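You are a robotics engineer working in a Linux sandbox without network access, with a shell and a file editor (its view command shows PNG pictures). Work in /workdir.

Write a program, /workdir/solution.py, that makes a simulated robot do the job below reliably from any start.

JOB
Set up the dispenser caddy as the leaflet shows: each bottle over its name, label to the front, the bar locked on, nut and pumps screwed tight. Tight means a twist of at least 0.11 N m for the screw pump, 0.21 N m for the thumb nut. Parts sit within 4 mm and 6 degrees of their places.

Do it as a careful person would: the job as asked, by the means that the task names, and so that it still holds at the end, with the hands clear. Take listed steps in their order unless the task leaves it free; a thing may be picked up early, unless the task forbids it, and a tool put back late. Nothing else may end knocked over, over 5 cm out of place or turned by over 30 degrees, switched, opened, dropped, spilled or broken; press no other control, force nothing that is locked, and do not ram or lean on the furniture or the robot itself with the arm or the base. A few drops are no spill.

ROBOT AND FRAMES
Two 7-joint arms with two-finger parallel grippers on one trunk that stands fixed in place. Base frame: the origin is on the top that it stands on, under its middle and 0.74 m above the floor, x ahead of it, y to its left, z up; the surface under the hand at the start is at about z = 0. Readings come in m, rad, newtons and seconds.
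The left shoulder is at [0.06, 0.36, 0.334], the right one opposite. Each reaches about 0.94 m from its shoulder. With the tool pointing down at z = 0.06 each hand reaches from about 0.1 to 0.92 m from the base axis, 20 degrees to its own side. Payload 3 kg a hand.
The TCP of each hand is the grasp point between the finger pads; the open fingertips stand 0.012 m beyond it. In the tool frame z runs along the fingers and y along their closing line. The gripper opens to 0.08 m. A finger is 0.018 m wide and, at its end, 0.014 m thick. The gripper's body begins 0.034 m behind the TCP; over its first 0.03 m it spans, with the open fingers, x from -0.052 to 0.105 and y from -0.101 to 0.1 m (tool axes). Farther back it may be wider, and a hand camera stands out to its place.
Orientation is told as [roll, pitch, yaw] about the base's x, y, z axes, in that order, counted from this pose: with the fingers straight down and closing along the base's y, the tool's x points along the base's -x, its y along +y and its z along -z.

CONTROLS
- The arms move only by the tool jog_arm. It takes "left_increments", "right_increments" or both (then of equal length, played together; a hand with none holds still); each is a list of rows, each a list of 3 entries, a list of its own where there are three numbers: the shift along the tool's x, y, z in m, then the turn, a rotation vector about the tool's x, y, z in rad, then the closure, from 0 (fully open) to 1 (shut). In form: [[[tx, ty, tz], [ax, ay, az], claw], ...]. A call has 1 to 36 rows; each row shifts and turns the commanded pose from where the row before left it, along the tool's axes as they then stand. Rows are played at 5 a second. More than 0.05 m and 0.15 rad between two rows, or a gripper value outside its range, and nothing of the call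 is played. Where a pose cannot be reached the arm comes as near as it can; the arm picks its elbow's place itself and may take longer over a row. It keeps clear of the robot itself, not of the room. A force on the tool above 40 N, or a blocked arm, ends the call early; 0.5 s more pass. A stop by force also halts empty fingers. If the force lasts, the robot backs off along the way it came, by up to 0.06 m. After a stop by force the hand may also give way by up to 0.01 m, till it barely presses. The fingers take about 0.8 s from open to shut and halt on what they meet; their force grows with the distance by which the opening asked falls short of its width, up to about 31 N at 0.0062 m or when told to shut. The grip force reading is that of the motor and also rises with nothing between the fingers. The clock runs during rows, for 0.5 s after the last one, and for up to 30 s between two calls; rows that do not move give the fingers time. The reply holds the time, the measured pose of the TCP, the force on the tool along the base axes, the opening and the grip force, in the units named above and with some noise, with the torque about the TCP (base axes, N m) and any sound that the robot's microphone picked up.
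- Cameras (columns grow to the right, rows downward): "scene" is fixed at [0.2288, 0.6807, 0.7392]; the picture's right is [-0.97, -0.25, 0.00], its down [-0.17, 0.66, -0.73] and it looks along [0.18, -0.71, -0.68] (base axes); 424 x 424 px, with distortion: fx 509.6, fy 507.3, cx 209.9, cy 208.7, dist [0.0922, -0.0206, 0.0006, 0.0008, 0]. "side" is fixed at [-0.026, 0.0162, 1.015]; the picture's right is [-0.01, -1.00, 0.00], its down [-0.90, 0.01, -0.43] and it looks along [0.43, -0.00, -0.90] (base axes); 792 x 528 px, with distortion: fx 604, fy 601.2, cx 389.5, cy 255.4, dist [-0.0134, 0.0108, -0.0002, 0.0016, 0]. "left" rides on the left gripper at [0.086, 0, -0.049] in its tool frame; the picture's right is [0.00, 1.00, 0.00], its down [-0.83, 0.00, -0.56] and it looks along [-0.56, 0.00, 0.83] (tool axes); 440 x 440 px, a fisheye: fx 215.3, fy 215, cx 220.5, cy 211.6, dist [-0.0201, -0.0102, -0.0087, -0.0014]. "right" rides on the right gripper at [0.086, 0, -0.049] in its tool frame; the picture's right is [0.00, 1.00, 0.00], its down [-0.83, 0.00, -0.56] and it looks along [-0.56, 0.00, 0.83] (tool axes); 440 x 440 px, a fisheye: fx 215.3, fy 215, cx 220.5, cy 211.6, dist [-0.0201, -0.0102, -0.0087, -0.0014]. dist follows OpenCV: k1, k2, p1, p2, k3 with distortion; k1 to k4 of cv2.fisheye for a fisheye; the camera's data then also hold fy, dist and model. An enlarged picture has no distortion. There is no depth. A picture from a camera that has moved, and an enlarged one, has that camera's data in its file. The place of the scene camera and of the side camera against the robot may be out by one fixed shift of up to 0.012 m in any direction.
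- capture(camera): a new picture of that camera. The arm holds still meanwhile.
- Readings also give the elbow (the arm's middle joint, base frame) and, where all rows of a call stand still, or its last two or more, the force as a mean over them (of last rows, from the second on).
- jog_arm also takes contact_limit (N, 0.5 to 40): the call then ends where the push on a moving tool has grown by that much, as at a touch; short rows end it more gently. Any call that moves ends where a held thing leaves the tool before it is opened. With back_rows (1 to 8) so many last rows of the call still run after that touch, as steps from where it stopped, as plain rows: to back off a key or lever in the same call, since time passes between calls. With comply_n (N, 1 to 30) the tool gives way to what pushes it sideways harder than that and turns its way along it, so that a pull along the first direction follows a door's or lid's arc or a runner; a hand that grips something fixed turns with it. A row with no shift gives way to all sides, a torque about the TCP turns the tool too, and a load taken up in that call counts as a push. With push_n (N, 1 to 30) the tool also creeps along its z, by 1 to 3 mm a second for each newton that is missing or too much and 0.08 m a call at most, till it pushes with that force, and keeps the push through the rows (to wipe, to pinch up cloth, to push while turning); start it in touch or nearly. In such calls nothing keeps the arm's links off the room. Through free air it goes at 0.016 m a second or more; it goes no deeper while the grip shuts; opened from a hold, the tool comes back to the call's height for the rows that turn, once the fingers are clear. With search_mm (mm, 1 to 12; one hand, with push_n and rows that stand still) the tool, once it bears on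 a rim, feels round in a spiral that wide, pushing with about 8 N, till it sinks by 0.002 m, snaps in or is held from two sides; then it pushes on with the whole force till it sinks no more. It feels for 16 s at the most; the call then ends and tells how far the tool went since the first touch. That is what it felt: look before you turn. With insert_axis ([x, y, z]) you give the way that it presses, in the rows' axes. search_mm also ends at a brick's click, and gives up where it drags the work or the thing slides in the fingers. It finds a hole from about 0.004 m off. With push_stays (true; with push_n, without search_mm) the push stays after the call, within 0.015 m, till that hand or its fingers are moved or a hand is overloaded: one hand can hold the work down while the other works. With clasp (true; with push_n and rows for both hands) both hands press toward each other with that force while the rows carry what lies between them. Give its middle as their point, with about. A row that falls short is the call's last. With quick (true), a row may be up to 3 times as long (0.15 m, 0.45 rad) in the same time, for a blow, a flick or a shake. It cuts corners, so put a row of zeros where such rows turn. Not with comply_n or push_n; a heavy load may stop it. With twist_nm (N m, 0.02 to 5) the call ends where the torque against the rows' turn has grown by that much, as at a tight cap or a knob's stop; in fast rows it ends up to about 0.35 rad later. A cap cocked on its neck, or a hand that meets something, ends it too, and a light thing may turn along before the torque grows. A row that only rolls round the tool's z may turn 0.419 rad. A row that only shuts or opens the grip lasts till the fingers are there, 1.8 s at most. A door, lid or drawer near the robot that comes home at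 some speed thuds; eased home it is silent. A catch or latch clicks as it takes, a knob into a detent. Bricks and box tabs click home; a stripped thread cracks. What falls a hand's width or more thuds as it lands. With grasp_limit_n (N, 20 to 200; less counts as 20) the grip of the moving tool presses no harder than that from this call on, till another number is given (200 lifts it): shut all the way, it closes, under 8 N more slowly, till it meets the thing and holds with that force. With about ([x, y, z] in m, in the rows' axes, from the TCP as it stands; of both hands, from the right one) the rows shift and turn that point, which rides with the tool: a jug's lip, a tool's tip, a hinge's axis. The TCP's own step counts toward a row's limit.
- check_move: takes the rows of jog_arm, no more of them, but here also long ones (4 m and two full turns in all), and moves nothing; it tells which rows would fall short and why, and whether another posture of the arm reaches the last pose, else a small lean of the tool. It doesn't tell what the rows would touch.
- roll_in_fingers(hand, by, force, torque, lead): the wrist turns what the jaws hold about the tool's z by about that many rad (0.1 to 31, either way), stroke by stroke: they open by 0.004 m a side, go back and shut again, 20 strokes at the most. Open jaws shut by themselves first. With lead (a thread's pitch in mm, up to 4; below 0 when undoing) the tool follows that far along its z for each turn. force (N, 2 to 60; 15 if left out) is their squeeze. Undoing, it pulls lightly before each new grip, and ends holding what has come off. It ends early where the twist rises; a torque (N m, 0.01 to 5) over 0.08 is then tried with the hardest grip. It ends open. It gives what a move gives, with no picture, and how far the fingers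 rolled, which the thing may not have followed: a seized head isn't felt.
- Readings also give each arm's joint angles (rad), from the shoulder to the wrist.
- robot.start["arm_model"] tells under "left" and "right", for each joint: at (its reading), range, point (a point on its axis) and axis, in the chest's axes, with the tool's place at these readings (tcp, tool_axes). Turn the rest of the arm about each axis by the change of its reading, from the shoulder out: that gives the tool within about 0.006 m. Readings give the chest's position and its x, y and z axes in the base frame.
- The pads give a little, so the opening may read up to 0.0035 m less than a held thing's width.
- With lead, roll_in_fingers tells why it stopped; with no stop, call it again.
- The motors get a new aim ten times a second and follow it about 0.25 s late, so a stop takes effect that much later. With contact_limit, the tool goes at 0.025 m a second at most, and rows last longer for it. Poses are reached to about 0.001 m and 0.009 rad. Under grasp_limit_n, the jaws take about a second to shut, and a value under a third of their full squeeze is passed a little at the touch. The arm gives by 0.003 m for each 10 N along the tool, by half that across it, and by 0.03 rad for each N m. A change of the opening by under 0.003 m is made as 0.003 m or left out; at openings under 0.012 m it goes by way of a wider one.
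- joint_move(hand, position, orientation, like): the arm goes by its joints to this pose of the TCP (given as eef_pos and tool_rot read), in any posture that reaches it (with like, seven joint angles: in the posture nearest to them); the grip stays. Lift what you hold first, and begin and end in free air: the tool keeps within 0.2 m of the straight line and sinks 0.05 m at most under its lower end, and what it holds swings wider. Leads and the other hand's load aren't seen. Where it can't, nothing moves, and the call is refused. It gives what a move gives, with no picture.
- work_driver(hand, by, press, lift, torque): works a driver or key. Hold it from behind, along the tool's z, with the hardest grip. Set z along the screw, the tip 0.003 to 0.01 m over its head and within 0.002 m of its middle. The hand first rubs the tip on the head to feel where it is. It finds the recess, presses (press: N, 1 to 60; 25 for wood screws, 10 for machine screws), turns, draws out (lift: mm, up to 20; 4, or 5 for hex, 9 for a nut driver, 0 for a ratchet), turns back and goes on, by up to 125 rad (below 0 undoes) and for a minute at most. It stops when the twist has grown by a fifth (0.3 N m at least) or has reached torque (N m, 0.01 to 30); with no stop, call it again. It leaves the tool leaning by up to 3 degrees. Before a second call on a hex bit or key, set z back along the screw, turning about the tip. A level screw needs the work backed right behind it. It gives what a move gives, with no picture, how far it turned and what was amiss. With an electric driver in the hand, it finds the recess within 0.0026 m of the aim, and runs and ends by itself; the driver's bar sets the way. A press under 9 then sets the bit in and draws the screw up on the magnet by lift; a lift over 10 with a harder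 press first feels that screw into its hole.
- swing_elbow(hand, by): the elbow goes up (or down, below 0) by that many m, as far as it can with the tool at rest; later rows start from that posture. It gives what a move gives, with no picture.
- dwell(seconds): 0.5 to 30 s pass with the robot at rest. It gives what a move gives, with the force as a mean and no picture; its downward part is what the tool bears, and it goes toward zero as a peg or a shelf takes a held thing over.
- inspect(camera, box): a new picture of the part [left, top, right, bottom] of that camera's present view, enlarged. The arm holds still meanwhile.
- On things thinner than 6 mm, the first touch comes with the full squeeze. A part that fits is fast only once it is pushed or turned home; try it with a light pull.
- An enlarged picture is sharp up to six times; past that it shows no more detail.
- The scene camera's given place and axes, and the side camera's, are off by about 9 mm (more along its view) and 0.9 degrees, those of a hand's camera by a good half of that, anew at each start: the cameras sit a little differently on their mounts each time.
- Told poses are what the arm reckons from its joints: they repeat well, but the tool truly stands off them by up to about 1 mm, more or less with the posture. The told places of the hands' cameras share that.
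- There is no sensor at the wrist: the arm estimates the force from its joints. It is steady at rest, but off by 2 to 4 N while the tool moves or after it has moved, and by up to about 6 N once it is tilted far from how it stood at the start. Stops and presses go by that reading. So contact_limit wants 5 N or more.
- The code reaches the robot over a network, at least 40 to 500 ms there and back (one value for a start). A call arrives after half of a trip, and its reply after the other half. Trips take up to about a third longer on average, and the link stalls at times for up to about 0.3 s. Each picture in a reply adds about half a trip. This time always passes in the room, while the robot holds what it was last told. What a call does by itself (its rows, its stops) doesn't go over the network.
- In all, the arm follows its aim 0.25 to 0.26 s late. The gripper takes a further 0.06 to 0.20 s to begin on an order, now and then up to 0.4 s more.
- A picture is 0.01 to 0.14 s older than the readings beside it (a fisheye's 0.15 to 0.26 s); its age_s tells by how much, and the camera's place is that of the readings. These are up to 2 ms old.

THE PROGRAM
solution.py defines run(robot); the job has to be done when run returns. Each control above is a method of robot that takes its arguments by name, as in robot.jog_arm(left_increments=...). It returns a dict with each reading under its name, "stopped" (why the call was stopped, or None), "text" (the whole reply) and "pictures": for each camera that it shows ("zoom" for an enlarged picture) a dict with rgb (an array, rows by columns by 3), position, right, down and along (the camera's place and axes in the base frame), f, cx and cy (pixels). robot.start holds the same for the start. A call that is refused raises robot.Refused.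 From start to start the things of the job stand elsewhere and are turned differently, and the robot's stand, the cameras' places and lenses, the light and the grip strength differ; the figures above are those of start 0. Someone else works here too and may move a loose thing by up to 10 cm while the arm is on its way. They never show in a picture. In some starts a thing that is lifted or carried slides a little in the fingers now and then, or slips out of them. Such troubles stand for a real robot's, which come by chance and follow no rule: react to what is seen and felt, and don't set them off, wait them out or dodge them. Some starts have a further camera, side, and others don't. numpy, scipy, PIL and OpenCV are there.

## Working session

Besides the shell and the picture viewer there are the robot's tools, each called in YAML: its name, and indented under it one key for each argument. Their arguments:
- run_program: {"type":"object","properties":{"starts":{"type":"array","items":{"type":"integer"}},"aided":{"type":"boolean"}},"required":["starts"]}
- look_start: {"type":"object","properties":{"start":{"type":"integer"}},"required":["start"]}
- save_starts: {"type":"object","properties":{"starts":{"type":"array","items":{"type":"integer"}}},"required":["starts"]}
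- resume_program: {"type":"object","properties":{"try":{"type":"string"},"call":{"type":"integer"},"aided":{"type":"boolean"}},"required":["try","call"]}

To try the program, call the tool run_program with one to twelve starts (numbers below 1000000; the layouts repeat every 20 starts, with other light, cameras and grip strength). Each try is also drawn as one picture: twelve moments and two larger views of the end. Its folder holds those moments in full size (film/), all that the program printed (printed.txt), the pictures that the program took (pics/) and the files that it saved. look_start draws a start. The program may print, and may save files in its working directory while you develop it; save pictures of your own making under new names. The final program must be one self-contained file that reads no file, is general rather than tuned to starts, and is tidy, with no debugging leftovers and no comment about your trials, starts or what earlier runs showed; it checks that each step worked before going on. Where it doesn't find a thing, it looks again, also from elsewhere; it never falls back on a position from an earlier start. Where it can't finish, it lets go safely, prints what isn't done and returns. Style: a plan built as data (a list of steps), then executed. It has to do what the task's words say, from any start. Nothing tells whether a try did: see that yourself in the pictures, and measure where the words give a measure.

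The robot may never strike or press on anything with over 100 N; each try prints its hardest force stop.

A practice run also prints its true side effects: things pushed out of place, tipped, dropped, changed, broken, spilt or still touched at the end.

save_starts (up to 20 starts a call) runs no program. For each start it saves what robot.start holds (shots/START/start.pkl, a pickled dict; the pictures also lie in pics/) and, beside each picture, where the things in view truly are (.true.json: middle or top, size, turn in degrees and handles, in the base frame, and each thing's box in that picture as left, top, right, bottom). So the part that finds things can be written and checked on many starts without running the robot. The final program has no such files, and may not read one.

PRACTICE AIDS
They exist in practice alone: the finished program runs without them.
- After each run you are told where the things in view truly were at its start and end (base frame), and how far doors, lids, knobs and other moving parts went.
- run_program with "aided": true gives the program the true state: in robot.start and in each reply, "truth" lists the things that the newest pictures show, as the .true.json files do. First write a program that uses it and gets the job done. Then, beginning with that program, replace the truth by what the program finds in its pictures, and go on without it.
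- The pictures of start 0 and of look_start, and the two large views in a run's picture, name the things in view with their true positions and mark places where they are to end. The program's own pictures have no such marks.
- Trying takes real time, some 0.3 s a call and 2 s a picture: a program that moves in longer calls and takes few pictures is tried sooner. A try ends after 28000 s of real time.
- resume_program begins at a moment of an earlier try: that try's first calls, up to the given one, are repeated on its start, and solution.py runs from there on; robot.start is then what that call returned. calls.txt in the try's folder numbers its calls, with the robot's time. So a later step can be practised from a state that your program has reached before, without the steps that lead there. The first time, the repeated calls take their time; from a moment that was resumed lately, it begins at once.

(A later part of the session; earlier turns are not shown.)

```bash
cd /workdir && cat src/e_arm.py src/f_plan.py
```

```text
# ------------------------------------------------------------------- arms

STEADY, EASY, SLOW, GENTLE = (0.025, 0.14), (0.005, 0.095), (0.005, 0.05), (0.001, 0.02)    # length and angle of a row
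FULL_OPENING = 0.08
LIGHTEST, HARDEST = 20, 200     # limits of the grip
STANDOFF = 0.07     # how far from a part the hand stands ready
ROOMY = 0.02        # the gap to be kept while the arm swings
SIDESTEPS = [0 * Z] + [0.06 * compass(angle) for angle in angles(6)]
OVERHANG = 0.08     # how far the arm may go beyond the right side of the table
PARKING = {'left': frame((0.32, 0.56, 0.52), DOWN), 'right': frame((0.36, -0.36, 0.56), DOWN)}
FLANKS = np.array([(0, -0.08, -0.06), (0, 0.08, -0.06)])    # points of a hand that keep away from the other arm's foot
LEVERS = np.array([0.4, 0.4, 0.3, 0.3, 0.1, 0.15, 0.1])     # about how far each joint moves the hand per radian


class Trouble(Exception):
    """Something did not go as it should."""


def backed(pose, distance=STANDOFF):
    return pose @ frame(-distance * Z)


def line_of(points, count=5):
    """Points spread along the lines that join some points."""
    return np.vstack([np.linspace(a, b, count) for a, b in zip(points, points[1:])])


class Room:
    """What a moving arm has to keep clear of: things, walls and the other arm where that is parked."""

    def __init__(self, scene):
        self.scene = scene
        self.points = np.vstack([apply(thing.pose, thing.shape.skin) for thing in scene.things])
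        self.squares = np.sum(self.points ** 2, 1)
        self.complete = all(thing.pose is not None for thing in scene.members if isinstance(thing, Item))

    def around(self, centre, radius):
        return self.points[self.points @ (2 * centre) - self.squares > centre @ centre - radius ** 2]

    def gap(self, thing):
        """How far a thing is from other things and the walls, up to 0.04."""
        shape = thing.shape
        local = apply(inverse(thing.pose), self.around(thing.middle, shape.radius + 0.04))
        near = local[((local < shape.low - 0.04) | (local > shape.high + 0.04)) @ np.ones(3) == 0]
        return min(shape.distance(near).min() if len(near) else 1, 0.04, self.wall_gap(thing.corners))

    def wall_gap(self, points):
        return min(points[:, 1].min() - self.scene.right + OVERHANG, self.scene.back - points[:, 0].max())

    def arm_gap(self, arm, pose):
        wrist, elbow = arm.joints(pose)
        along = elbow - wrist
        offsets = self.around(wrist + 0.35 * along, 0.25) - wrist
        offsets -= np.clip(offsets @ along / (along @ along), 0, 0.7)[:, None] * along
        apart = np.linalg.norm(arm.skeleton(pose)[:, None] - arm.other.parked_skeleton, axis=2).min()
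        nearest = min(np.linalg.norm(offsets, axis=1).min(initial=1), wrist[2], self.wall_gap(np.array([wrist, elbow])))
        flanks = apply(pose, FLANKS)
        from_foot = np.hypot(*(flanks - arm.other.shoulder).T[:2]) - np.interp(flanks[:, 2], (0.1, 0.15), (0.16, 0.185))
        return min(nearest - 0.07, 0.4 * (apart - 0.212), from_foot.min())

    def clearance(self, arm, poses, opening, load=None, hopeless=0.0):
        """The least gap on a way of the hand; a load is a thing with its pose in the tool's frame."""
        least = 0.04
        for pose in poses:
            hand = hand_at(pose, opening)
            least = min(least, self.gap(hand), self.arm_gap(arm, pose), 4 * hand.corners[:, 2].min())
            if load:
                carried = Thing(load.shape, pose @ load.pose)
                least = min(least, self.gap(carried), carried.corners[:, 2].min())
            if least < hopeless:
                break
        return least


class Linkage:
    """The joints of an arm, from the shoulder to the wrist."""

    def __init__(self, model, chest):
        self.points, self.axes = np.add(model['point'], chest), unit(np.array(model['axis']))
        self.zero, (self.low, self.high) = np.array(model['at']), np.transpose(model['range'])
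        self.sense = np.sign(self.axes[0, 2])
        self.tool = frame(np.add(model['tcp'], chest), Rotation.from_matrix(np.transpose(model['tool_axes'])).as_matrix())

    def forward(self, posture):
        """The tool's pose, and a point and the axis of each joint."""
        pose, points, axes = frame(), [], []
        for point, axis, turn in zip(self.points, self.axes, posture - self.zero):
            points.append(apply(pose, point))
            axes.append(pose[:3, :3] @ axis)
            pose = nudged(pose, np.r_[0, 0, 0, turn * axes[-1]], points[-1])
        return pose @ self.tool, np.array(points), np.array(axes)

    def solve(self, pose, posture):
        """The posture near a given one that reaches a pose with the elbow up, or None."""
        upright = np.array([0, 0, 1, 0, 0.16, 0, 0])
        for _ in range(20):
            tool, points, axes = self.forward(posture)
            miss = step_between(tool, pose, tool[:3, 3]) * np.repeat((300, 60), 3)
            jacobian = np.c_[300 * np.cross(axes, tool[:3, 3] - points), 60 * axes]
            step = np.linalg.solve(jacobian @ jacobian.T + np.diag(upright + 0.05), jacobian @ miss - upright * posture)
            posture = np.clip(posture + step / max(1, 2 * np.abs(step).max()), self.low + 0.06, self.high - 0.06)
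            if np.abs(step).max() < 0.01 and np.linalg.norm(miss) < 0.5:
                return posture if abs(posture[2]) < 0.5 else None
        return None


class Rig:
    """The robot with its newest readings."""

    def __init__(self, robot):
        self.robot, self.readings = robot, dict(robot.start)
        self.arms = {side: Arm(self, side) for side in SHOULDERS}

    def call(self, control, **arguments):
        try:
            reply = getattr(self.robot, control)(**arguments)
        except self.robot.Refused as refusal:
            raise Trouble(f'{control} was refused: {refusal}') from refusal
        self.readings.update(reply)
        return reply


class Arm:
    def __init__(self, rig, side):
        self.rig, self.side, self.shoulder, self.camera = rig, side, SHOULDERS[side], Camera()
        self.closure = float(np.clip(1 - self.opening / FULL_OPENING, 0, 1))
        self.linkage = Linkage(rig.readings['arm_model'][side], rig.readings['chest position'])
        self.held = self.grasp = self.held_width = None

    def reading(self, name):
        return np.array(self.rig.readings[f'{self.side}_{name}'], float)

    @property
    def pose(self):
        return frame(self.reading('eef_pos'), Rotation.from_euler('xyz', self.reading('tool_rot')).as_matrix() @ DOWN)

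    @property
    def opening(self):
        return float(self.reading('gripper_width'))

    @property
    def load(self):
        return self.held and Thing(self.held.shape, inverse(self.grasp))

    @property
    def other(self):
        return next(arm for arm in self.rig.arms.values() if arm is not self)

    @cached_property
    def parked_skeleton(self):
        return self.skeleton(PARKING[self.side])

    def twist(self, pose):
        """How far the wrist is turned from the middle of its range."""
        axes = rotation(-heading(pose[:3, 3] - self.shoulder) * Z) @ pose[:3, :3] @ DOWN
        return wrap(self.linkage.sense * heading(rotation(turn_onto(axes[:, 2], Z)) @ axes[:, 0]) - TURN / 8)

    def posture(self, pose):
        guess = [self.linkage.sense * heading(pose[:3, 3] - self.shoulder), 0, 0, 2.2, 0, 1, -self.twist(pose) - TURN / 8]
        return self.linkage.solve(pose, np.array(guess))

    def joints(self, pose, elbow=None):
        """About where the wrist and the elbow are at a pose."""
        axis = pose[:3, 2]
        flange = pose[:3, 3] - 0.2104 * axis
        outward = compass(heading(flange - self.shoulder)) + 0.3 * Z if elbow is None else flange - elbow
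        wrist = flange - 0.088 * unit(outward - (outward @ axis) * axis)
        span, direction = np.linalg.norm(wrist - self.shoulder), unit(wrist - self.shoulder)
        along = (span ** 2 + 0.3266 ** 2 - 0.3928 ** 2) / (2 * span)
        rise = np.sqrt(max(0.3266 ** 2 - along ** 2, 0)) * unit(Z - direction[2] * direction)
        return wrist, self.shoulder + along * direction + rise

    def skeleton(self, pose):
        wrist, elbow = self.joints(pose)
        return line_of([self.shoulder, elbow, wrist, apply(pose, -0.2 * Z), apply(pose, -0.06 * Z)])

    def strain(self, pose):
        """How awkward a pose is for this arm; infinite where it is out of reach."""
        wrist, twist, lean = self.joints(pose)[0], abs(self.twist(pose)), HALF - tilt_of(pose)
        span, apart = (np.linalg.norm(wrist - self.shoulder * (1, sign, 1)) for sign in (1, -1))
        if twist > 2.6 or lean > 1.05 or not 0.18 < span < 0.715:
            return np.inf
        excess = (twist - 1.9) / 0.6, (0.31 - span) / 0.06, (span - 0.6) / 0.08, (0.48 - apart) / 0.12
        return sum(max(value, 0) ** 2 for value in excess) + 2 * lean ** 2 + 0.5 * span

    def body(self):
        elbow = self.reading('elbow')
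        wrist = self.joints(self.pose, elbow)[0]
        return [hand_at(self.pose, self.opening), limb(self.shoulder, elbow, 0.085), limb(elbow, wrist, 0.075)]

    def perch(self, pose, height, room, opening, load):
        """A pose at a height, with room all round, that is a straight line away; or None."""
        needed = min(0.003, room.clearance(self, [pose], opening) - 0.002)
        for aside in SIDESTEPS:
            top = shifted(pose, max(height - pose[2, 3], 0) * Z + aside)
            line = between(pose, top, 0.02, 1)[::-1]
            if (room.clearance(self, [top], opening, load) > ROOMY
                    and room.clearance(self, line, opening, load if aside.any() else None, needed) > needed
                    and all(self.posture(pose) is not None for pose in line[::3]
                            if pose is line[0] or separation(pose, self.pose)[0] > 0.04)):
                return top
        return None

    def route(self, start, goal, room, opening, load=None):
        """The lowest clear way, or None: straight to a first pose, by the joints to the last but one, and straight on."""
        for height in (0, 0.08, 0.13, 0.17) * room.complete + (0.21, 0.26, 0.31, 0.37, 0.44):
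            last = self.perch(goal, height, room, opening, load)
            first = last is not None and self.perch(start, height, room, opening, load)
            if not np.ndim(first):
                continue
            midway = self.linkage.forward((self.posture(first) + self.posture(last)) / 2)[0]
            outward = 0.08 * compass(heading(midway[:3, 3] - self.shoulder))
            for detour in ([], [shifted(midway, outward)], [shifted(midway, -outward)]):
                postures = [self.posture(pose) for pose in [first, *detour, last]]
                poses = (self.linkage.forward(posture)[0] for a, b in zip(postures, postures[1:])
                         for posture in np.linspace(a, b, int(np.abs(b - a) @ LEVERS / 0.03) + 2))
                if all(map(np.ndim, postures)) and room.clearance(self, poses, opening, load, ROOMY) > ROOMY:
                    return [first, *detour, last, goal]
        return None

    def travel(self, route):
        self.go(route[:1])
        posture = self.posture(route[0])
        if np.abs(self.reading('joint angles') - posture).max() > 0.25:
            self.swing(route[0], posture)
        for stop in route[1:-1]:
            last, posture = posture, self.posture(stop)
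            for halt in np.linspace(last, posture, int(np.abs(posture - last)[:6].max() / 0.7) + 2)[1:-1]:
                self.swing(self.linkage.forward(halt)[0], halt)
            self.swing(stop, posture)
        self.go(route[-1:])

    def swing(self, pose, posture):
        """Go to a pose by the joints or, where the robot will not, by rows along the same way."""
        orientation = Rotation.from_matrix(pose[:3, :3] @ DOWN).as_euler('xyz')
        try:
            stopped = self.rig.call('joint_move', hand=self.side, position=pose[:3, 3].tolist(),
                                    orientation=orientation.tolist(), like=posture.tolist())['stopped']
        except Trouble:
            way = np.linspace(self.reading('joint angles'), posture, 8)[1:-1]
            stopped = self.move([self.linkage.forward(halt)[0] for halt in way] + [pose], STEADY)
        self.follow_load()
        if stopped:
            raise Trouble(f'the {self.side} arm was stopped: {stopped}')

    def rows(self, poses):
        steps = [inverse(a) @ b for a, b in zip([self.pose] + poses, poses)]
        rows = [[step[:3, 3].round(6).tolist(), rotation_vector(step[:3, :3]).round(6).tolist(), self.closure]
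                for step in steps]
        return {f'{self.side}_increments': rows}

    def reaches(self, *poses):
        verdicts = (self.rig.call('check_move', **self.rows([pose]))['text'] for pose in poses)
        return (all(self.posture(pose) is not None for pose in poses)
                and all('every row is in reach' in text or 'another posture' in text for text in verdicts))

    def move(self, path, pace, **limits):
        """Follow a path; returns why the robot stopped on the way, or None."""
        setbacks = 0
        while path:
            poses = along_path([self.pose] + path, *pace)
            now, path = poses[:36], poses[36:]
            stopped = self.rig.call('jog_arm', **self.rows(now), **limits)['stopped']
            self.follow_load()
            if stopped:
                return stopped
            misses = [np.dot(separation(self.pose, pose), (1, 0.15)) for pose in now]
            if misses[-1] > 0.012:
                setbacks, path = setbacks + 1, now[np.argmin(misses):] + path
                if setbacks > 3:
                    raise Trouble(f'the {self.side} arm cannot get there')
        return None

    def go(self, path, pace=STEADY, **limits):
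        if len(path) == 1 and np.dot(separation(self.pose, path[0]), (1, 0.1)) < 0.002:
            return
        stopped = self.move(path, pace, **limits)
        if stopped:
            raise Trouble(f'the {self.side} arm was stopped: {stopped}')

    def trim(self, pose):
        """Take up what the last move has left over."""
        for _ in range(2):
            if np.dot(separation(self.pose, pose), (1, 0.08)) > 0.0006:
                self.go([pose, pose], SLOW)

    def follow_load(self):
        if self.held:
            item, item.pose = self.held, self.pose @ inverse(self.grasp)
            if abs(self.opening - self.held_width) > 0.006 or self.opening < 0.0007:
                self.held = item.pose = None
                raise Trouble(f'the {item.name} has slipped')

    def grip(self, opening, force=HARDEST):
        self.closure = float(1 - opening / FULL_OPENING)
        self.rig.call('jog_arm', **self.rows([self.pose]), grasp_limit_n=force)
        self.rig.call('dwell', seconds=0.6)

    def open(self):
        if self.closure and not self.held:
            self.grip(FULL_OPENING)

    def take(self, part, grasp, force=HARDEST):
< truncated lines 304-324 >
...SLOW)

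    def let_go(self):
        self.held = None
        if self.closure == 1:
            self.grip(min(self.opening + FINGER_ROOM, FULL_OPENING))
        self.move([backed(self.pose)], SLOW, contact_limit=12)

    def abandon(self):
        """Lower what is in the fingers onto whatever is under it, and let go."""
        if self.closure == 1:
            self.held = None
            self.move([shifted(self.pose, -self.pose[2, 3] * Z)], SLOW, contact_limit=7)
            self.let_go()

    def look(self, points=None):
        """A view of the hand's camera, with the part around some points enlarged."""
        self.rig.call('dwell', seconds=0.6)
        self.follow_load()
        picture = self.rig.call('capture', camera=self.side)['pictures'][self.side]
        view = View(picture, self.camera, [thing for arm in self.rig.arms.values() for thing in arm.body()])
        if points is not None:
            pixels = np.clip(view.project(points), 0, view.size)
            half = int(np.clip(np.ptp(pixels, axis=0).max() / 2 + 12, 37, 150))
            centre = np.clip((pixels.min(0) + pixels.max(0)) / 2, half, view.size - half).astype(int)
            zoom = self.rig.call('inspect', camera=self.side, box=np.r_[centre - half, centre + half].tolist())
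            view.detail = View(zoom['pictures']['zoom'], self.camera, view.screens)
        return view


# ---------------------------------------------------------- planning moves

SNUG = 0.0015
BACKS = (0, 0.0025, 0.005, 0.0095, 0.018, 0.025)   # how far short of a grip's spot the hand may stay


@dataclass(eq=False)
class Place:
    """Where a part can be put: a pose on another thing or, with no anchor, on the table."""
    offset: np.ndarray
    anchor: Item = None
    stops: tuple = (0.025,)     # heights above it from which the hand takes aim
    slack: float = 0.003        # how much higher the part may come to rest
    cost: float = 0.0           # how awkward it is to go on from here
    aside: float = 0.0          # how far the hand steps aside at the first stop to see past the part
    thread: float = 0.0         # how far the part is screwed down from here
    turned: float = 0.0         # the angle by which the part that sits here has been screwed in
    first_yaw: float = 0.0      # its yaw on the anchor before that

    @property
    def pose(self):
        return self.anchor.pose @ self.offset if self.anchor else self.offset

    def entrance(self, grasp):
        return shifted(self.pose, self.stops[0] * Z) @ grasp @ frame(self.aside * Y)

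    def threaded(self, pose):
        """A screw part's pose, set upright and no lower than its thread goes."""
        return standing(np.r_[pose[:2, 3], max(pose[2, 3], self.pose[2, 3] - self.thread)], heading(pose[:3, 0]))

    def holds(self, part):
        """Whether a part sits here; a screwed part may have any yaw, and may have sunk along its thread."""
        if part.pose is None or self.anchor.pose is None:
            return False
        step = step_between(self.pose, part.pose, part.pose[:3, 3])
        turn = tilt_of(part.pose) if part.sides > 4 else np.linalg.norm(step[3:])
        return np.hypot(*step[:2]) < 0.004 and -0.0035 - self.thread < step[2] < 0.0035 and turn < 0.1


def hand_fits(arm, pose, opening, room):
    """How much room the hand has on its way in to a pose, or out of it."""
    return room.clearance(arm, [backed(pose, back) for back in (0, 0.012, 0.025, 0.045, STANDOFF)], opening)


def cramp(gap):
    return max(0.008 - gap, 0) / 0.006 if gap > SNUG else np.inf


def holds_on(part, pose, fineness=1):
    """For each direction from which the hand can come at a part: costs and grasps, the hand's poses in its frame."""
    up, holds = pose[2, :3], []
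    level = heading(up) if abs(up[2]) < 0.98 else 0.0
    for sides in {grip.sides for grip in part.grips if fineness > 1 or grip.sides <= part.sides}:
        offers = [(0.3 * rank + 40 * back, grip.spot, back) for rank, grip in enumerate(part.grips) if grip.sides == sides
                  for back in BACKS if back < 0.01 or part.shape.distance(grip.spot[None]) < 0.003 - back]
        if not sides:
            holds += [[(3, backed(frame(offers[0][1], rotation(side * Z) @ rotation(end * X)), 0.0163))]
                      for side in level + angles(24) for end in (QUARTER, -QUARTER)]
        for side, lean in itertools.product(level + angles(sides * fineness) if sides > 4 else angles(sides), angles(24 * fineness)):
            axes = rotation(side * Z) @ rotation(lean * Y) @ DOWN
            holds.append([(cost, backed(frame(spot, axes), back)) for cost, spot, back in offers])
    return [[(cost + 4 * abs(up @ grasp[:3, 1]), grasp) for cost, grasp in group] for group in holds
            if up @ group[0][1][:3, 2] < -0.55 and abs(up @ group[0][1][:3, 1]) < 0.6]


def cheapest_first(options, refine):
    """Refine options, each a cost and more and the cheapest first, into dearer variants; yields these in that order."""
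    waiting, count = [], itertools.count()
    for option in itertools.chain(options, [(np.inf,)]):
        while waiting and waiting[0][0] <= option[0]:
            yield heapq.heappop(waiting)[2]
        if option[0] == np.inf:
            return
        for variant in refine(*option):
            if variant[0] < np.inf:
                heapq.heappush(waiting, (variant[0], next(count), variant))


def ways_out(part, room):
    """Lists of offsets along which a part comes free of its neighbours, the plainest first."""
    axis = part.pose[:3, 2]
    ways = [[(0.03 - part.shape.low[2]) * axis]] if axis[2] > 0.95 else []
    ways.append([0.04 * Z])
    for distance, direction in itertools.product((0.02, 0.045, 0.075, 0.11), [axis, -axis, *map(compass, angles(12))]):
        slide = 0.003 * Z + distance * direction
        if slide[2] > 0:
            ways.append([0.003 * Z, slide, slide + 0.04 * Z])
    allowed = min(room.gap(part), 0) - 0.0015
    for way in ways:
        poses = along_path([shifted(part.pose, offset) for offset in [0 * Z] + way + [way[-1] + 0.1 * Z]], 0.005, 1)
        if all(room.gap(Thing(part.shape, pose)) > allowed for pose in poses):
            yield way


def ways_along(part, arms, room):
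    """Shifts along the table that leave a part easier to take, the best first."""
    grasps = [grasp for group in holds_on(part, part.pose) for _, grasp in group[3::4]]
    grasps = grasps[::len(grasps) // 30 + 1]

    def ease(shift):
        hands = [(arm, shifted(part.pose, shift) @ grasp, part.opening(grasp)) for arm in arms for grasp in grasps]
        return sum(1 / (1 + arm.strain(hand)) for arm, hand, opening in hands
                   if arm.strain(hand) < np.inf and room.clearance(arm, [hand], opening) > 0.004)

    allowed, present, rated = min(room.gap(part), 0.003) - 0.002, ease(0 * Z), []
    for direction in heading(part.pose[:3, 0] if abs(part.pose[2, 2]) > 0.5 else part.pose[:3, 2]) + angles(16):
        for step in range(1, 36):
            shift = 0.008 * step * compass(direction)
            moved = Thing(part.shape, shifted(part.pose, shift))
            if room.gap(moved) < allowed or not room.scene.on_table(moved.corners, 0.04).all():
                break
            if step % 5 == 0:
                rated.append(((ease(shift) - present) / (15 + step), shift))
    return [shift for merit, shift in sorted(rated, key=lambda pair: -pair[0]) if merit > 0]


def touches_on(part):
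    """Poses of the hand in which its shut fingertips rest on top of a part."""
    above = [apply(part.pose, grip.spot) + 0.1 * Z for grip in part.grips if grip.width == part.grips[0].width]
    tops = [point - part.entry(point, -Z[None], 0)[0] * Z for point in above]
    for yaw, lean in itertools.product(angles(24), (0, -0.25, 0.25, -0.5, 0.5)):
        axes = rotation(yaw * Z) @ rotation(lean * Y) @ DOWN
        tip = axes @ (-0.009 * np.sign(round(axes[2, 0], 3)), 0, 0.012)
        for top in tops:
            yield frame(top - tip, axes)


def way_to_place(arm, part, grasp, start, place, room):
    """The hand's route with a part to the entrance of a place, or None where it does not fit."""
    hand, entrance = place.pose @ grasp, place.entrance(grasp)
    gap = room.clearance(arm, between(hand, entrance, 0.015, 1), part.width(grasp))
    if min(gap, hand_fits(arm, hand, part.opening(grasp), room)) > SNUG and arm.posture(backed(hand)) is not None:
        return arm.route(start, entrance, room, part.width(grasp), Thing(part.shape, inverse(grasp)))
    return None


class Picks:
    """The ways of taking a part out of a scene that holds everything else; each arm comes with a cost."""

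    def __init__(self, part, scene, arms, fineness=1):
        self.part, self.rest, self.room = part, Room(scene), Room(replace(scene, members=scene.members + [part]))
        self.holds, self.ways = holds_on(part, part.pose, fineness), list(itertools.islice(ways_out(part, self.rest), 5))
        hands = [part.pose @ group[0][1] for group in self.holds]
        self.starts = sorted(((cost + arm.strain(hand) + 2 * part.tried(arm, hand), arm, i)
                              for arm, cost in arms.items() for i, hand in enumerate(hands)), key=lambda start: start[0])
        self.leaving, self.in_reach = lru_cache(None)(self.leaving), lru_cache(None)(self.in_reach)

    def leaving(self, arm, i, k):
        """How cramped a hold is, and the way out with it, or None."""
        grasp = self.holds[i][k][1]
        hand = self.part.pose @ grasp
        cost = cramp(hand_fits(arm, hand, self.part.opening(grasp), self.room))
        for way in self.ways if cost < np.inf and arm.posture(hand) is not None else ():
            poses = along_path([shifted(hand, offset) for offset in [0 * Z] + way], 0.012, 1)
            if self.rest.clearance(arm, poses, self.part.width(grasp)) > SNUG:
                return cost, way
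        return np.inf, None

    def in_reach(self, arm, i, k):
        grasp = self.holds[i][k][1]
        return arm.route(PARKING[arm.side], backed(self.part.pose @ grasp), self.room, self.part.opening(grasp)) is not None

    def destinations(self, places, cost, arm, i):
        if any(self.leaving(arm, i, k)[1] for k in range(len(self.holds[i]))):
            for place in places:
                yield cost + arm.strain(place.pose @ self.holds[i][0][1]) + place.cost, arm, i, place

    def variants(self, cost, arm, i, place):
        found = []
        for k, (extra, grasp) in enumerate(self.holds[i]):
            tight, way = self.leaving(arm, i, k)
            if way:
                tight += cramp(hand_fits(arm, place.pose @ grasp, self.part.opening(grasp), self.rest))
                found.append((cost + extra + tight, arm, i, k, way, place))
                if tight == 0:
                    break
        return sorted(found, key=lambda variant: variant[0])[:2]

    def towards(self, places):
        """Arm, grasp, way out and place for bringing the part to one of some places, the best first."""
        options = cheapest_first(cheapest_first(self.starts, partial(self.destinations, places)), self.variants)
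        for _, arm, i, k, way, place in itertools.islice((option for option in options if self.in_reach(*option[1:4])), 40):
            grasp = self.holds[i][k][1]
            if way_to_place(arm, self.part, grasp, shifted(self.part.pose @ grasp, way[-1]), place, self.rest):
                yield arm, grasp, way, place


def free_spots(room):
    """For each arm, the three spots of the table within easy reach that have the most room around them."""
    low = room.points[room.points[:, 2] < 0.2, :2]
    for shoulder in SHOULDERS.values():
        spots = np.array([shoulder * (1, 1, 0) + reach * compass(bearing)
                          for reach in np.arange(0.3, 0.56, 0.03) for bearing in np.arange(-1.5, 1.55, 0.1)])
        spots = spots[room.scene.on_table(spots, 0.1)]
        merits = np.array([min(np.linalg.norm(low - spot[:2], axis=1).min(), room.wall_gap(spot[None]) - 0.06, 0.16)
                           - 0.05 * np.linalg.norm(spot[:2] - (0.35, 0.7 * shoulder[1])) for spot in spots])
        for _ in range(3):
            best = spots[merits.argmax()]
            merits -= np.linalg.norm(spots - best, axis=1) < 0.12
            yield best


def rated_places(part, places, onward, room):
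    """The places that have room for a part, each with the cost of the best of some onward holds there."""
    grasps = np.reshape([grasp for _, _, grasp in onward], (-1, 4, 4))

    def onward_cost(place):
        hands = place.pose @ grasps
        level = np.flatnonzero((np.abs(hands[:, 2, 1]) < 0.3) & (hands[:, 2, 2] < -0.55))
        for cost, i in sorted((onward[i][0] + onward[i][1].strain(hands[i]), i) for i in level)[:6]:
            poses = [hands[i], backed(hands[i]), shifted(backed(hands[i]), 0.05 * Z)]
            if cost < 30 and room.clearance(onward[i][1], poses, part.opening(grasps[i])) > 0.004:
                return cost
        return 30

    return [replace(place, cost=place.cost + onward_cost(place)) for place in places
            if place.anchor or np.isclose(place.pose[2, 3], REST_TOP) or room.gap(Thing(part.shape, place.pose)) > 0.03]


def final_holds(part, arms, room, leans):
    """Cost, arm and grasp of the best ways of holding a part at its goals, with a lean in some range."""
    options = [(arm.strain(goal.pose @ grasp), arm, grasp, goal.pose @ grasp) for goal in part.goals for arm in arms
               for grasp in (group[:4][-1][1] for group in holds_on(part, goal.pose)) if leans[0] < HALF - tilt_of(grasp) < leans[1]]
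    options = ((cost + cramp(hand_fits(arm, hand, part.opening(grasp), room)), arm, grasp)
               for cost, arm, grasp, hand in sorted(options, key=lambda option: option[0])
               if cost < np.inf and arm.posture(backed(hand)) is not None)
    return list(itertools.islice((option for option in options if option[0] < np.inf), 60))


def viewpoints(centre):
    """Cost, eye and the hand's poses that put its camera there with a point in view."""
    for azimuth, slant, distance in itertools.product(angles(16), (0.5, 0.8), (0.22, 0.3, 0.4)):
        eye = centre + distance * (np.sin(slant) * compass(azimuth) + np.cos(slant) * Z)
        for dip, skew in ((0, 0), (-0.3, 0), (0.3, 0), (0, -0.6), (0, 0.6)):
            axes = rotation((azimuth + HALF + skew) * Z) @ rotation((CAMERA_SLANT - slant + dip) * Y) @ DOWN
            yield 5 * distance + abs(dip) + abs(skew), tuple(eye), frame(eye - axes @ CAMERA, axes)


def marks_on(item):
    """Points of an item that are worth seeing, with the directions that they face."""
    if item.sides == 4:
        return map(np.array, zip(*[(grid[i, j], outward) for grid, outward in label_faces(item)
                                   for i in (0, -1) for j in (0, -1)]))
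    outward = np.array([compass(angle) for angle in angles(16)])
    return apply(item.pose, item.spot) + 0.012 * outward, outward
```

```bash
cd /workdir && awk '{n=substr($0,2,4)+0} n>=495 && n<=560' runs/036_start25/log.txt | grep -v "label\|confirm" | cut -c1-230; sed -n '510,545p' runs/036_start25/calls.txt | cut -c1-250
```

```text
[ 498   825  847]  refit caddy s0.4 m0.63 o0.73 d [-0.5  0.5  0. ] [0.  0.  0.2] [406.6 103.3  -0. ] y-115 t0.0 err[0.6 0.3 1. ] dy0 T0
[ 498   825  847]  refit nut s0.2 m0.95 o0.58 d [-0.2  0.  -0.3] [0. 0. 0.] [359.7   1.5 108. ] y61 t0.0 err[ 0.7  0.5 -0.5] dy49 T0
[ 510   853  874]  refit caddy s0.5 m0.73 o0.81 d [ 0.3 -0.5  0. ] [ 0.   0.  -0.3] [406.9 102.8  -0. ] y-115 t0.0 err[ 0.9 -0.2  1. ] dy0 T0
[ 510   853  874]  refit nut s0.3 m0.89 o0.53 d [-0.1 -0.2  0.1] [0. 0. 0.] [359.6   1.  107.4] y-120 t0.0 err[ 0.6 -1.  -1.1] dy48 T0
[ 512   853  875] TURN nut left 3.14 18.83
[ 519   867  883]  refit caddy s0.4 m0.63 o0.75 d [0.5 0.7 0. ] [ 0.  0. -0.] [407.4 103.4  -0. ] y-115 t0.0 err[1.4 0.4 1. ] dy0 T0
[ 519   867  883]  refit nut s0.2 m0.95 o0.60 d [ 0.  -0.3  0.1] [0. 0. 0.] [360.2   1.6 107.5] y-120 t0.0 err[ 1.2 -0.4 -1. ] dy52 T0
[ 528   891  918]    > jog_arm l [0.3586, 0.0017, 0.1206] [-2.1, -4.6, -5.2] stopped in row 3 (left hand): CONTACT
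[ 531   893  922]  refit caddy s0.5 m0.74 o0.76 d [-3.4 -4.2  0. ] [0.  0.  1.5] [404.   99.2  -0. ] y-113 t0.0 err[ 1.  -0.8  1. ] dy-0 T0
[ 531   893  922]  refit nut s0.2 m0.66 o0.51 d [ 0.  -0.4  0.3] [0. 0. 0.] [359.6  -4.1 107.3] y62 t0.0 err[-0.4 -0.1 -0.2] dy52 T1
[ 533   893  925] TURN nut left 3.14 21.97
[ 541   908  947]  refit caddy s-0.3 m0.33 o0.11 d [ 0.3 -0.2  0. ] [ 0.  0. -1.] [404.3  99.   -0. ] y-114 t0.0 err[ 96.3 163.    1. ] dy-166 T0
[ 541   908  947] ## trouble: the caddy is not where it was
[ 559   933  973]  locate caddy v4 s0.3 m0.59 o0.79 sc164 [306.5 -64.    0. ] y52 t0.0 err[-1.5 -0.   1. ] dy0 T0
510 853.4 s inspect
511 854.3 s check_move
512 854.5 s check_move
513 855.4 s jog_arm
514 856.7 s dwell
515 860.3 s joint_move
516 865.4 s joint_move
517 866.7 s dwell
518 866.9 s capture
519 867.3 s inspect
520 871.8 s jog_arm
521 872.9 s jog_arm
522 874.0 s jog_arm
523 875.2 s jog_arm
524 876.5 s dwell
525 887.4 s jog_arm
526 889.3 s jog_arm
527 890.6 s dwell
528 892.0 s jog_arm
529 893.3 s dwell
530 893.5 s capture
531 893.8 s inspect
532 895.1 s check_move
533 895.3 s check_move
534 896.2 s jog_arm
535 897.5 s dwell
536 898.8 s jog_arm
537 901.4 s joint_move
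538 906.6 s joint_move
539 907.9 s dwell
540 908.1 s capture
541 908.4 s inspect
542 910.8 s dwell
543 912.6 s joint_move
544 914.5 s joint_move
545 915.8 s jog_arm
```

```bash
cd /workdir && sed -n 296,330p src/e_arm.py; cat dev/harness.py | head -150; grep -n "FINGER_ROOM" src/*.py
```

```text
        self.rig.call('jog_arm', **self.rows([self.pose]), grasp_limit_n=force)
        self.rig.call('dwell', seconds=0.6)

    def open(self):
        if self.closure and not self.held:
            self.grip(FULL_OPENING)

    def take(self, part, grasp, force=HARDEST):
        """Go in to a part from where the hand stands ready, and shut the fingers on it."""
        hand = part.pose @ grasp
        if not self.move([backed(hand, STANDOFF - 0.005), backed(hand, 0.01), hand], SLOW, contact_limit=12):
            self.trim(hand)
        if separation(self.pose, hand)[0] > 0.003:
            raise Trouble(f'the fingers met something on their way to the {part.name}')
        self.grip(0, force)
        if abs(self.opening - part.width(grasp)) > 0.004:
            raise Trouble(f'the fingers did not close on the {part.name}')
        self.held, self.grasp, self.held_width = part, inverse(part.pose) @ self.pose, self.opening

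    def turn(self, sweep, pitch, pace, **limits):
        """Turn what the fingers hold, pressing lightly and following its thread; returns why the robot stopped, or None."""
        start = self.pose @ frame(0.0008 * Z)
        return self.move([start @ standing(angle * pitch / TURN * Z, angle) for angle in np.linspace(0, sweep, 3)], pace, **limits)

    def draw(self, hand, shift):
        """Go in from where the hand stands ready, press the fingertips on what is there and draw it along."""
        self.move([backed(hand, 0.01), backed(hand, -0.006)], SLOW, contact_limit=7)
        self.go([shifted(self.pose, shift)], SLOW, push_n=8)
        self.go([backed(self.pose)], SLOW)

    def let_go(self):
        self.held = None
        if self.closure == 1:
            self.grip(min(self.opening + FINGER_ROOM, FULL_OPENING))
        self.move([backed(self.pose)], SLOW, contact_limit=12)
"""dev only: wraps the program's namespace with logging; also replays logs offline"""
import pickle,time,os,sys,traceback,builtins,numpy as np,cv2
np.set_printoptions(precision=2,suppress=True,linewidth=220)
TN={'caddy':'dispenser caddy','bar':'locking bar','nut':'thumb nut','pump':'screw pump'}
def pack(r):
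    r=dict(r); r['pictures']={k:dict(p,rgb=cv2.imencode('.png',np.asarray(p['rgb']))[1]) for k,p in (r.get('pictures') or {}).items()}; return r
def unpack(r):
    r=dict(r); r['pictures']={k:dict(p,rgb=cv2.imdecode(p['rgb'],1)) for k,p in r['pictures'].items()}; return r
def records(path):
    with open(path,'rb') as f:
        while True:
            try: yield pickle.load(f)
            except (EOFError,pickle.UnpicklingError): return
class Stop(BaseException): pass
class Proxy:
    def __init__(s,robot,out,save=True):
        s.r=robot; s.Refused=robot.Refused; s.n=0; s.out=out; s.truth={}; s.t=0
        s.f=open('calls.pkl','wb') if save else None
        s.start=s.note('start',{},robot.start)
    def note(s,name,k,r):
        if s.f: pickle.dump((name,k,pack(r)),s.f); s.f.flush()
        if r.get('truth') and r.get('pictures'):
            for n in {t['name'] for t in r['truth']}:
                new=[t for t in r['truth'] if t['name']==n]
                s.truth[n]=new+([t for t in s.truth.get(n,[]) if all(np.linalg.norm(np.subtract(t['centre'],u['centre']))>.02 for u in new)][:3-len(new)] if n=='screw pump' else [])
        s.t=r.get('t',s.t)
        return {k:v for k,v in r.items() if k!='truth'}
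    def __getattr__(s,name):
        def f(**k):
            s.n+=1
            try: r=getattr(s.r,name)(**k)
            except s.Refused as e:
                s.out('REFUSED',name,e)
                if s.f: pickle.dump((name,k,dict(refused=str(e),pictures={})),s.f)
                raise
            if isinstance(s.r,Replay): s.n=s.r.i
            ex=[x for x in r['text'].split('\n') if x.strip() and not x.startswith(('left_','right_','chest','t:','head pan','truth')) and 'joints allow' not in x and 'every row' not in x and not x.startswith('hardest press') and 'another posture' not in x]
            if ex and name not in('capture','inspect'):
                h=k.get('hand') or ('left' if 'left_increments' in k else 'right')
                s.out('   >',name,h[0],r.get(h+'_eef_pos'),r.get(h+'_contact_force'),' | '.join(ex).replace("the force on the tool changed by as much as was asked; the commanded pose now lies on the row's line, as far along as the tool got",'CONTACT')[:230])
            return s.note(name,k,r)
        return f
class Replay:
    class Refused(Exception): pass
    def __init__(s,path,stop=10**9):
        s.R=list(records(path)); s.i=0; s.start=unpack(s.R[0][2]); s.stop=stop
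    def __getattr__(s,name):
        def f(**k):
            while name!='check_move' and s.i+1<len(s.R) and s.R[s.i+1][0]=='check_move': s.i+=1
            if s.i+1>=min(len(s.R),s.stop+1): raise Stop('end of log')
            if s.R[s.i+1][0]!=name:
                if name=='check_move': return dict(text='every row is in reach')
                raise Stop(f'diverged at {s.i+1}: {name} vs {s.R[s.i+1][0]}')
            s.i+=1; r=s.R[s.i][2]
            if 'refused' in r: raise s.Refused(r['refused'])
            return unpack(r)
        return f
def instrument(g,robot,save=True,logfile='log.txt'):
    F=open(logfile,'w') if logfile else sys.stdout; t0=time.time(); P=None
    def out(*a): builtins.print(f'[{P.n if P else 0:4d} {P.t if P else 0:5.0f} {time.time()-t0:4.0f}]',*a,file=F,flush=True)
    P=Proxy(robot,out,save); g['P']=P; g['out']=out
    def pr(*a):
        out('##',*a)
        if isinstance(a[-1],Exception) and not isinstance(a[-1],g['Trouble']): out('BUG',traceback.format_exc())
        if save and not str(a[0]).startswith('done'): builtins.print(P.n,*a)
    g['print']=pr
    def err(item,pose=None):
        pose=item.pose if pose is None else pose
        if pose is None: return 'None'
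        m=g['apply'](pose,(item.shape.low+item.shape.high)/2); T=P.truth.get(TN.get(item.name,item.name)); tilt=np.degrees(g['tilt_of'](pose)); yaw=np.degrees(g['heading'](pose[:3,0]))
        s=f'{(pose[:3,3]*1e3).round(1)} y{yaw:.0f} t{tilt:.1f}'
        if T:
            t=min(T,key=lambda t:np.linalg.norm(t['centre']-m)); s+=f' err{((m-t["centre"])*1e3).round(1)} dy{(yaw-t["yaw"]+180)%360-180:.0f} T{t["tilt"]}'
        return s
    g['err']=err; last={}
    def wrap(owner,name,after=None,before=None):
        fn=owner[name] if isinstance(owner,dict) else getattr(owner,name)
        def w(*a,**k):
            if before: before(*a,**k)
            r=fn(*a,**k)
            if after: after(r,*a,**k)
            return r
        if isinstance(owner,dict): owner[name]=w
        else: setattr(owner,name,w)
    g['hook']=wrap; J=g['Job']; fs=lambda f:f's{f.support:.1f} m{f.match:.2f} o{f.outline:.2f}'
    wrap(J,'__init__',lambda r,j,*a:g.update(JOB=j))
    E=g['Evidence']; wrap(E,'follow',lambda r,*a:last.update(fit=r))
    wrap(g,'locate',lambda r,item,gs,views,sc:out(f' locate {item.name} v{len(views)}',fs(r),f'sc{r.score*1e4:.0f}',err(item,r.pose) if r.pose is not None else None))
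    wrap(J,'confirm',lambda r,j,item,*a:(not r or not last['fit'].present) and out(' confirm',item.name,r,fs(last['fit']),err(item)))
    fn=J.refit
    def refit(j,item,*a,**k):
        p0=item.pose
        try: fn(j,item,*a,**k)
        finally: f=last['fit']; st=g['step_between'](p0,f.pose,p0[:3,3]); out(' refit',item.name,fs(f),'d',(st[:3]*1e3).round(1),np.degrees(st[3:]).round(1),err(item,f.pose))
    J.refit=refit
    wrap(g,'calibrate',lambda r,m,item,*a:out('calibrate',round(r*1e3,2),(m.error[:3,3]*1e3).round(1),(g['rotation_vector'](m.error[:3,:3])*1e3).round(1),err(item)))
    pat=[]
    wrap(g,'lettering',lambda r,*a:pat.append(None if r is None else round(float(r)*1e3,1)))
    wrap(g,'read_label',lambda r,b,*a:(out(' label',r,pat,err(b)),pat.clear()))
    def gr(grasp): return f'spot{(grasp[:3,3]*1e3).round(1)} z{grasp[:3,2].round(2)} x{grasp[:3,0].round(2)}'
    wrap(J,'plan_pick',lambda r,j,part,*a:out('NO PICK',part.name) if not r else out('PICK',part.name,r[0].side,gr(r[1]),'out',(r[2][-1]*1e3).round()))
    wrap(g['Arm'],'draw',lambda r,arm,hand,sh:out('DRAW',arm.side,hand[:3,3].round(3),hand[:3,2].round(2),(sh*1e3).round()))
    wrap(J,'set_down',lambda r,j,arm,pl:out('SET',arm.held.name,r,'z',round((arm.held.pose[2,3]-pl.pose[2,3])*1e3,1),'on',pl.anchor.name if pl.anchor else ('table',pl.pose[:3,3].round(2),pl.pose[2,2].round(1))))
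    wrap(J,'plan_stroke',lambda r,j,part,*a:out('TURN',part.name,r[0].side,round(r[2],2),round(float(part.goals[0].turned),2)))
    def snap(r,j,*a):
        if save: pickle.dump(dict(poses=[i.pose for i in j.all],rest=j.rest.pose,fitted=[(j.all.index(p),o) for p,o in j.fitted.items()],threads=[(p.turned,p.first_yaw) for p in [j.nut.goals[0],*j.necks.values()]],cams=[(a.camera.error,a.camera.table) for a in j.arms],table=(j.scene.left,j.scene.right,j.scene.back)),open(f'state_{P.n}.pkl','wb'))
    wrap(J,'__init__',lambda r,j,*a:setattr(j,'all',list(j.items)))
    wrap(J,'examine',snap); wrap(J,'fit_in',snap); wrap(J,'get_bearings',snap)
    wrap(g['Scene'],'find_sides',lambda r,s,*a:out('table',round(s.left,3),round(s.right,3),round(s.back,3)))
    return P
def restore(g,S):
    J=g['Job']; init=J.__init__
    def new(j,robot):
        init(j,robot); j.rest.pose=S['rest']; [(setattr(p,'turned',t[0]),setattr(p,'first_yaw',t[1])) for p,t in zip([j.nut.goals[0],*j.necks.values()],S['threads'] if isinstance(S.get('threads'),list) else [])]; j.scene.left,j.scene.right,j.scene.back=S['table']
        for i,p in zip(j.all,S['poses']): i.pose=p
        for a,(e,t) in zip(j.arms,S['cams']): a.camera.error,a.camera.table=e,t
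        for i,o in S['fitted']: j.fit_in(j.all[i],o)
        P=g['PLAN']; P[0].action=lambda j:os.path.exists('/workdir/dev/extra.py') and exec(open('/workdir/dev/extra.py').read(),dict(g,j=j)); names=list(g['POCKETS'])
        P[1].names=[(n,) for n in names if j.bottles[n] not in j.fitted]; P[2].names=[()]*(j.bar not in j.fitted); P[3].names=[()]*(j.nut not in j.fitted)
        P[4].names=[(n,) for n in names if not any(p.name=='pump' and abs(o[0,3]-g['POCKETS'][n])<.01 for p,o in j.fitted.items())]
        P[:]=[s for s in P if s.names][:S.get('steps',9)]
    J.__init__=new
def wrapped(g):
    run=g['run']
    def go(robot):
        resumed=robot.start['t']>1
        if resumed:
            folder,n,*steps=open('/workdir/dev/resume.txt').read().split(); folder='/workdir/runs/'+folder; start={}
            for i,(_,_,r) in zip(range(int(n)+1),records(folder+'/calls.pkl')): start.update({k:v for k,v in r.items() if k not in('pictures','refused')})
            robot.start={**start,**robot.start}
        P=instrument(g,robot)
        if resumed: restore(g,dict(pickle.load(open(f'{folder}/state_{n}.pkl','rb')),steps=int(steps[0])+1 if steps else 9))
        try: run(P)
        except Exception: g['out'](traceback.format_exc()); builtins.print(traceback.format_exc()[-600:])
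        g['out']('END')
    return go
src/b_models.py:16:FINGER_ROOM = 0.011
src/b_models.py:145:        return self.width(grasp) + FINGER_ROOM
src/e_arm.py:329:            self.grip(min(self.opening + FINGER_ROOM, FULL_OPENING))
```

```bash
cd /workdir && cat src/b_models.py
```

```text
# ------------------------------------------------------------------ models
# Each thing stands on its own z = 0; x runs along the caddy towards the post, -y is the front.

POCKETS = {'shampoo': -0.096, 'conditioner': -0.026, 'body wash': 0.044}
POST = 0.112
POCKET_FLOOR, CADDY_TOP, POST_TOP, BAR_TOP, STUD_TOP = 0.008, 0.024, 0.098, 0.104, 0.118
BAR_MIDDLE = 0.003
NUT_LOOSE, NUT_PITCH = 0.111, 0.00125
COLLAR_TIGHT, COLLAR_LOOSE, COLLAR_PITCH = 0.108, 0.114, 0.003
TUBE, TUBE_WIDTH = 0.078, 0.005
STAND_HOLES, STAND_TOP = (-0.065, 0.0, 0.065), 0.094
LABEL = (-0.017, 0.017), (0.029, 0.066)
BOTTLE_HALF = 0.023
REST_TOP = 0.012
PUMP_ROLL = 1.17
FINGER_ROOM = 0.011
SHOULDERS = {'left': np.array([0.06, 0.36, 0.334]), 'right': np.array([0.06, -0.36, 0.334])}
CAMERA, CAMERA_SLANT = np.array([0.086, 0, -0.049]), 0.597


def square(half, z, x):
    return np.array([(x + i * half, j * half, z) for i, j in ((-1, -1), (1, -1), (1, 1), (-1, 1))])


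def caddy_shape():
    stud = lathe([(0.0039, POST_TOP), (0.0039, STUD_TOP - 0.001), (0.003, STUD_TOP)], 'brass', POST, 16)
    return Shape([box(0.13, 0.034, (0, CADDY_TOP), 'dark'), rod(0.008, CADDY_TOP, POST_TOP, 'brass', POST), stud],
                 [(square(0.0245, CADDY_TOP, x), Z) for x in POCKETS.values()])


def bottle_shape(colour):
    """The upright faces of a white bottle take on the colour of the table: they count as pale."""
    return Shape([box(BOTTLE_HALF, BOTTLE_HALF, (0, 0.090), 'pale' if colour == 'white' else colour, 0.0015),
                  lathe([(0.011, 0.090), (0.0114, 0.110), (0.0103, 0.112)], colour)], [(ring(0.0088, 0.112), Z)])


def bar_shape():
    holes = [(0.013, x - BAR_MIDDLE) for x in POCKETS.values()] + [(0.0048, POST - BAR_MIDDLE)]
    return Shape([box(0.123, 0.019, (0, 0.006), 'brass')],
                 [(ring(radius, z, x), facing) for radius, x in holes for z, facing in ((0, -Z), (0.006, Z))],
                 [ring(radius - 0.001, 0.003, x) for radius, x in holes])


def nut_shape():
    wheel = lathe([(0.014, 0.007), (0.0148, 0.008), (0.0148, 0.020), (0.014, 0.021)], 'brass')
    return Shape([wheel, rod(0.009, 0, 0.007, 'brass')], [(ring(0.0045, 0), -Z)], turned=True)


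def pump_shape():
    """Its z = 0 is the underside of the collar."""
    head = lathe([(0.0085, 0.029), (0.0091, 0.030), (0.0091, 0.0395), (0.0082, 0.041)], 'brass')
    spout = [apply(frame((0, -y, z), rotation((QUARTER + slant) * X)), ring(0.003, 0, sides=12))
             for y, z, slant in ((0.008, 0.0357, 0), (0.0247, 0.0357, 0), (0.0271, 0.0349, 0.63), (0.0291, 0.031, 1.26))]
    return Shape([rod(0.0146, 0, 0.0187, 'brass'), rod(0.004, 0.0187, 0.029, 'brass', sides=12), head,
                  Solid(np.vstack(spout[:2]), 'brass'), Solid(np.vstack(spout[1:]), 'brass'),
                  rod(TUBE_WIDTH / 2, -TUBE, 0, 'white', sides=12)], spacing=0.003)


def stand_shape():
    walls = [box(xs, 0.024, (0.008, 0.086), 'wood') for xs in ((-0.095, -0.086), (0.086, 0.095))]
    return Shape([box(0.095, 0.045, (0, 0.008), 'wood'), box(0.095, 0.024, (0.086, STAND_TOP), 'wood')] + walls,
                 [(ring(0.004, STAND_TOP, x, 12), Z) for x in STAND_HOLES])


def rest_shape():
    ends = [box(xs, 0.026, (0, 0.012), 'wood') for xs in ((-0.0745, -0.0665), (0.0665, 0.0745))]
    return Shape([box(0.0665, 0.004, (0, 0.012), 'wood')] + ends)


def leaflet_shape():
    outline = ((-0.096, 0), (0.089, 0.265), (0.096, 0))
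    return Shape([Solid([(x, y, z) for x in (-0.21, 0.21) for y, z in outline], 'print')], spacing=0.01)


@lru_cache(None)
def hand_shape(millimetres):
    """The gripper at an opening, in the tool's frame."""
    solids = [box(0.021, 0.101, (-0.055, -0.034)), box(0.032, 0.103, (-0.108, -0.048)),
              box((-0.052, -0.03), 0.03, (-0.092, -0.046)), box((0.074, 0.106), 0.015, (-0.078, -0.04)),
              box((0.03, 0.09), 0.009, (-0.13, -0.066)), rod(0.052, -0.26, -0.105, sides=12)]
    for side in (-1, 1):
        def slab(half, inner, outer, z):
            return [(x, side * (millimetres / 2000 + y), z) for x in (-half, half) for y in (inner, outer)]
        solids += [Solid(slab(0.009, 0, 0.014, 0.012) + slab(0.009, 0, 0.015, -0.007)),
                   Solid(slab(0.0095, 0.007, 0.016, -0.004) + slab(0.0105, 0.017, 0.032, -0.022)),
                   Solid(slab(0.0105, 0.011, 0.032, -0.022) + slab(0.0105, 0.011, 0.034, -0.036))]
    return Shape(solids)


def hand_at(pose, opening):
    return Thing(hand_shape(round(opening * 1000)), pose)


def limb(a, b, radius):
    return Thing(Shape([rod(radius, 0, np.linalg.norm(b - a), sides=8)]), frame(a, rotation(turn_onto(Z, b - a))))


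def robot_body():
    """The feet of both arms and the mast between them."""
    foot = Shape([rod(0.07, 0, 0.42, sides=12), box((-0.155, 0.04), 0.095, (0, 0.11))], spacing=0.012)
    mast = Shape([rod(0.055, 0, 0.04, sides=12), box((-0.04, 0.045), 0.035, (0, 0.7))], spacing=0.008)
    return [Thing(foot, frame(shoulder * (1, 1, 0))) for shoulder in SHOULDERS.values()] + [Thing(mast, frame())]


@dataclass
class Grip:
    """A point of a part at which the fingers can close on it."""
    spot: np.ndarray
    width: float
    sides: int      # from how many ways round its z they can come; with none they pinch it from end to end

    @property
    def round(self):
        return self.sides > 4


@dataclass(eq=False)
class Item(Thing):
    """A thing on the table, with what is known about finding and handling it."""
    name: str = ''
    rests: tuple = (frame(),)   # the poses in which it rests, but for their place and yaw
    twins: tuple = ()           # changes of its pose that are hard to tell from afar
    same: tuple = (frame(),)    # changes of its pose that leave its shape as it is
    grips: tuple = ()           # the best first
    goals: tuple = ()           # the places in which it is to end
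    tries: list = field(default_factory=list)   # the arms and poses with which it has been reached for

    @property
    def sides(self):
        return self.grips[0].sides if self.grips else 0

    @property
    def spot(self):
        return self.grips[0].spot if self.grips else self.shape.middle

    def grip(self, grasp):
        """The grip that goes with a grasp, a pose of the hand in the part's frame."""
        pads, endwise = apply(grasp, 0.003 * Z), abs(grasp[2, 1]) > 0.7
        return min(self.grips, key=lambda grip: np.linalg.norm(pads - grip.spot) + (endwise == bool(grip.sides)))

    def width(self, grasp):
        return self.grip(grasp).width

    def opening(self, grasp):
        return self.width(grasp) + FINGER_ROOM

    def drift(self, pose):
        """How far its parts are from where another pose has them."""
        return np.linalg.norm(apply(pose, self.shape.corners) - self.corners, axis=1).max()

    def tried(self, arm, hand):
        return sum(other is arm and np.dot(separation(pose, hand), (1, 0.1)) < 0.04 for other, pose in self.tries)


def lying(shape, roll=0.0, slope=0.0):
    """The pose of a shape on the table, its z along -y."""
    pose = spin((QUARTER - slope) * X) @ spin(roll * Z)
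    return shifted(pose, -lowest(shape, pose) * Z)


def overturned(shape):
    return frame(shape.high[2] * Z, rotation(HALF * X))


def make_bottle(name, colour):
    shape = bottle_shape(colour)
    return Item(shape, name=name + ' bottle', rests=(frame(), lying(shape)), same=[spin(a * Z) for a in angles(4)],
                grips=[Grip(z * Z, 2 * BOTTLE_HALF, 4) for z in (0.085, 0.07, 0.045, 0.02)] + [Grip(0.103 * Z, 0.0228, 12)])


def make_bar():
    shape = bar_shape()
    return Item(shape, name='bar', rests=(frame(), frame(REST_TOP * Z)), same=(frame(), overturned(shape)),
                twins=[frame(z * Z) @ spin(a * Z) for z in (0, -REST_TOP, REST_TOP) for a in (0, HALF)][1:],
                grips=[Grip(np.array([x, 0, 0.004]), 0.038, 2) for x in (0.006, -0.064, 0.075)])


def make_nut():
    shape = nut_shape()
    rests = frame(), overturned(shape), lying(shape), lying(shape, slope=-TURN / 24), lying(shape, slope=0.63)
    return Item(shape, name='nut', rests=rests, same=[spin(a * Z) for a in angles(12)],
                grips=[Grip(z * Z, 0.03, 12) for z in (0.0145, 0.0075)])


def make_pump():
    shape = pump_shape()
    grips = [Grip(z * Z, 0.0295 if z > 0 else TUBE_WIDTH, 12) for z in (0.016, 0.01, -0.03, -0.05, -0.068)]
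    return Item(shape, name='pump', rests=[lying(shape, roll) for roll in (-PUMP_ROLL, PUMP_ROLL)],
                twins=[spin(a * Z) for a in angles(8)[1:]], grips=grips + [Grip(0.0205 * Z, 0.041, 0)])
```

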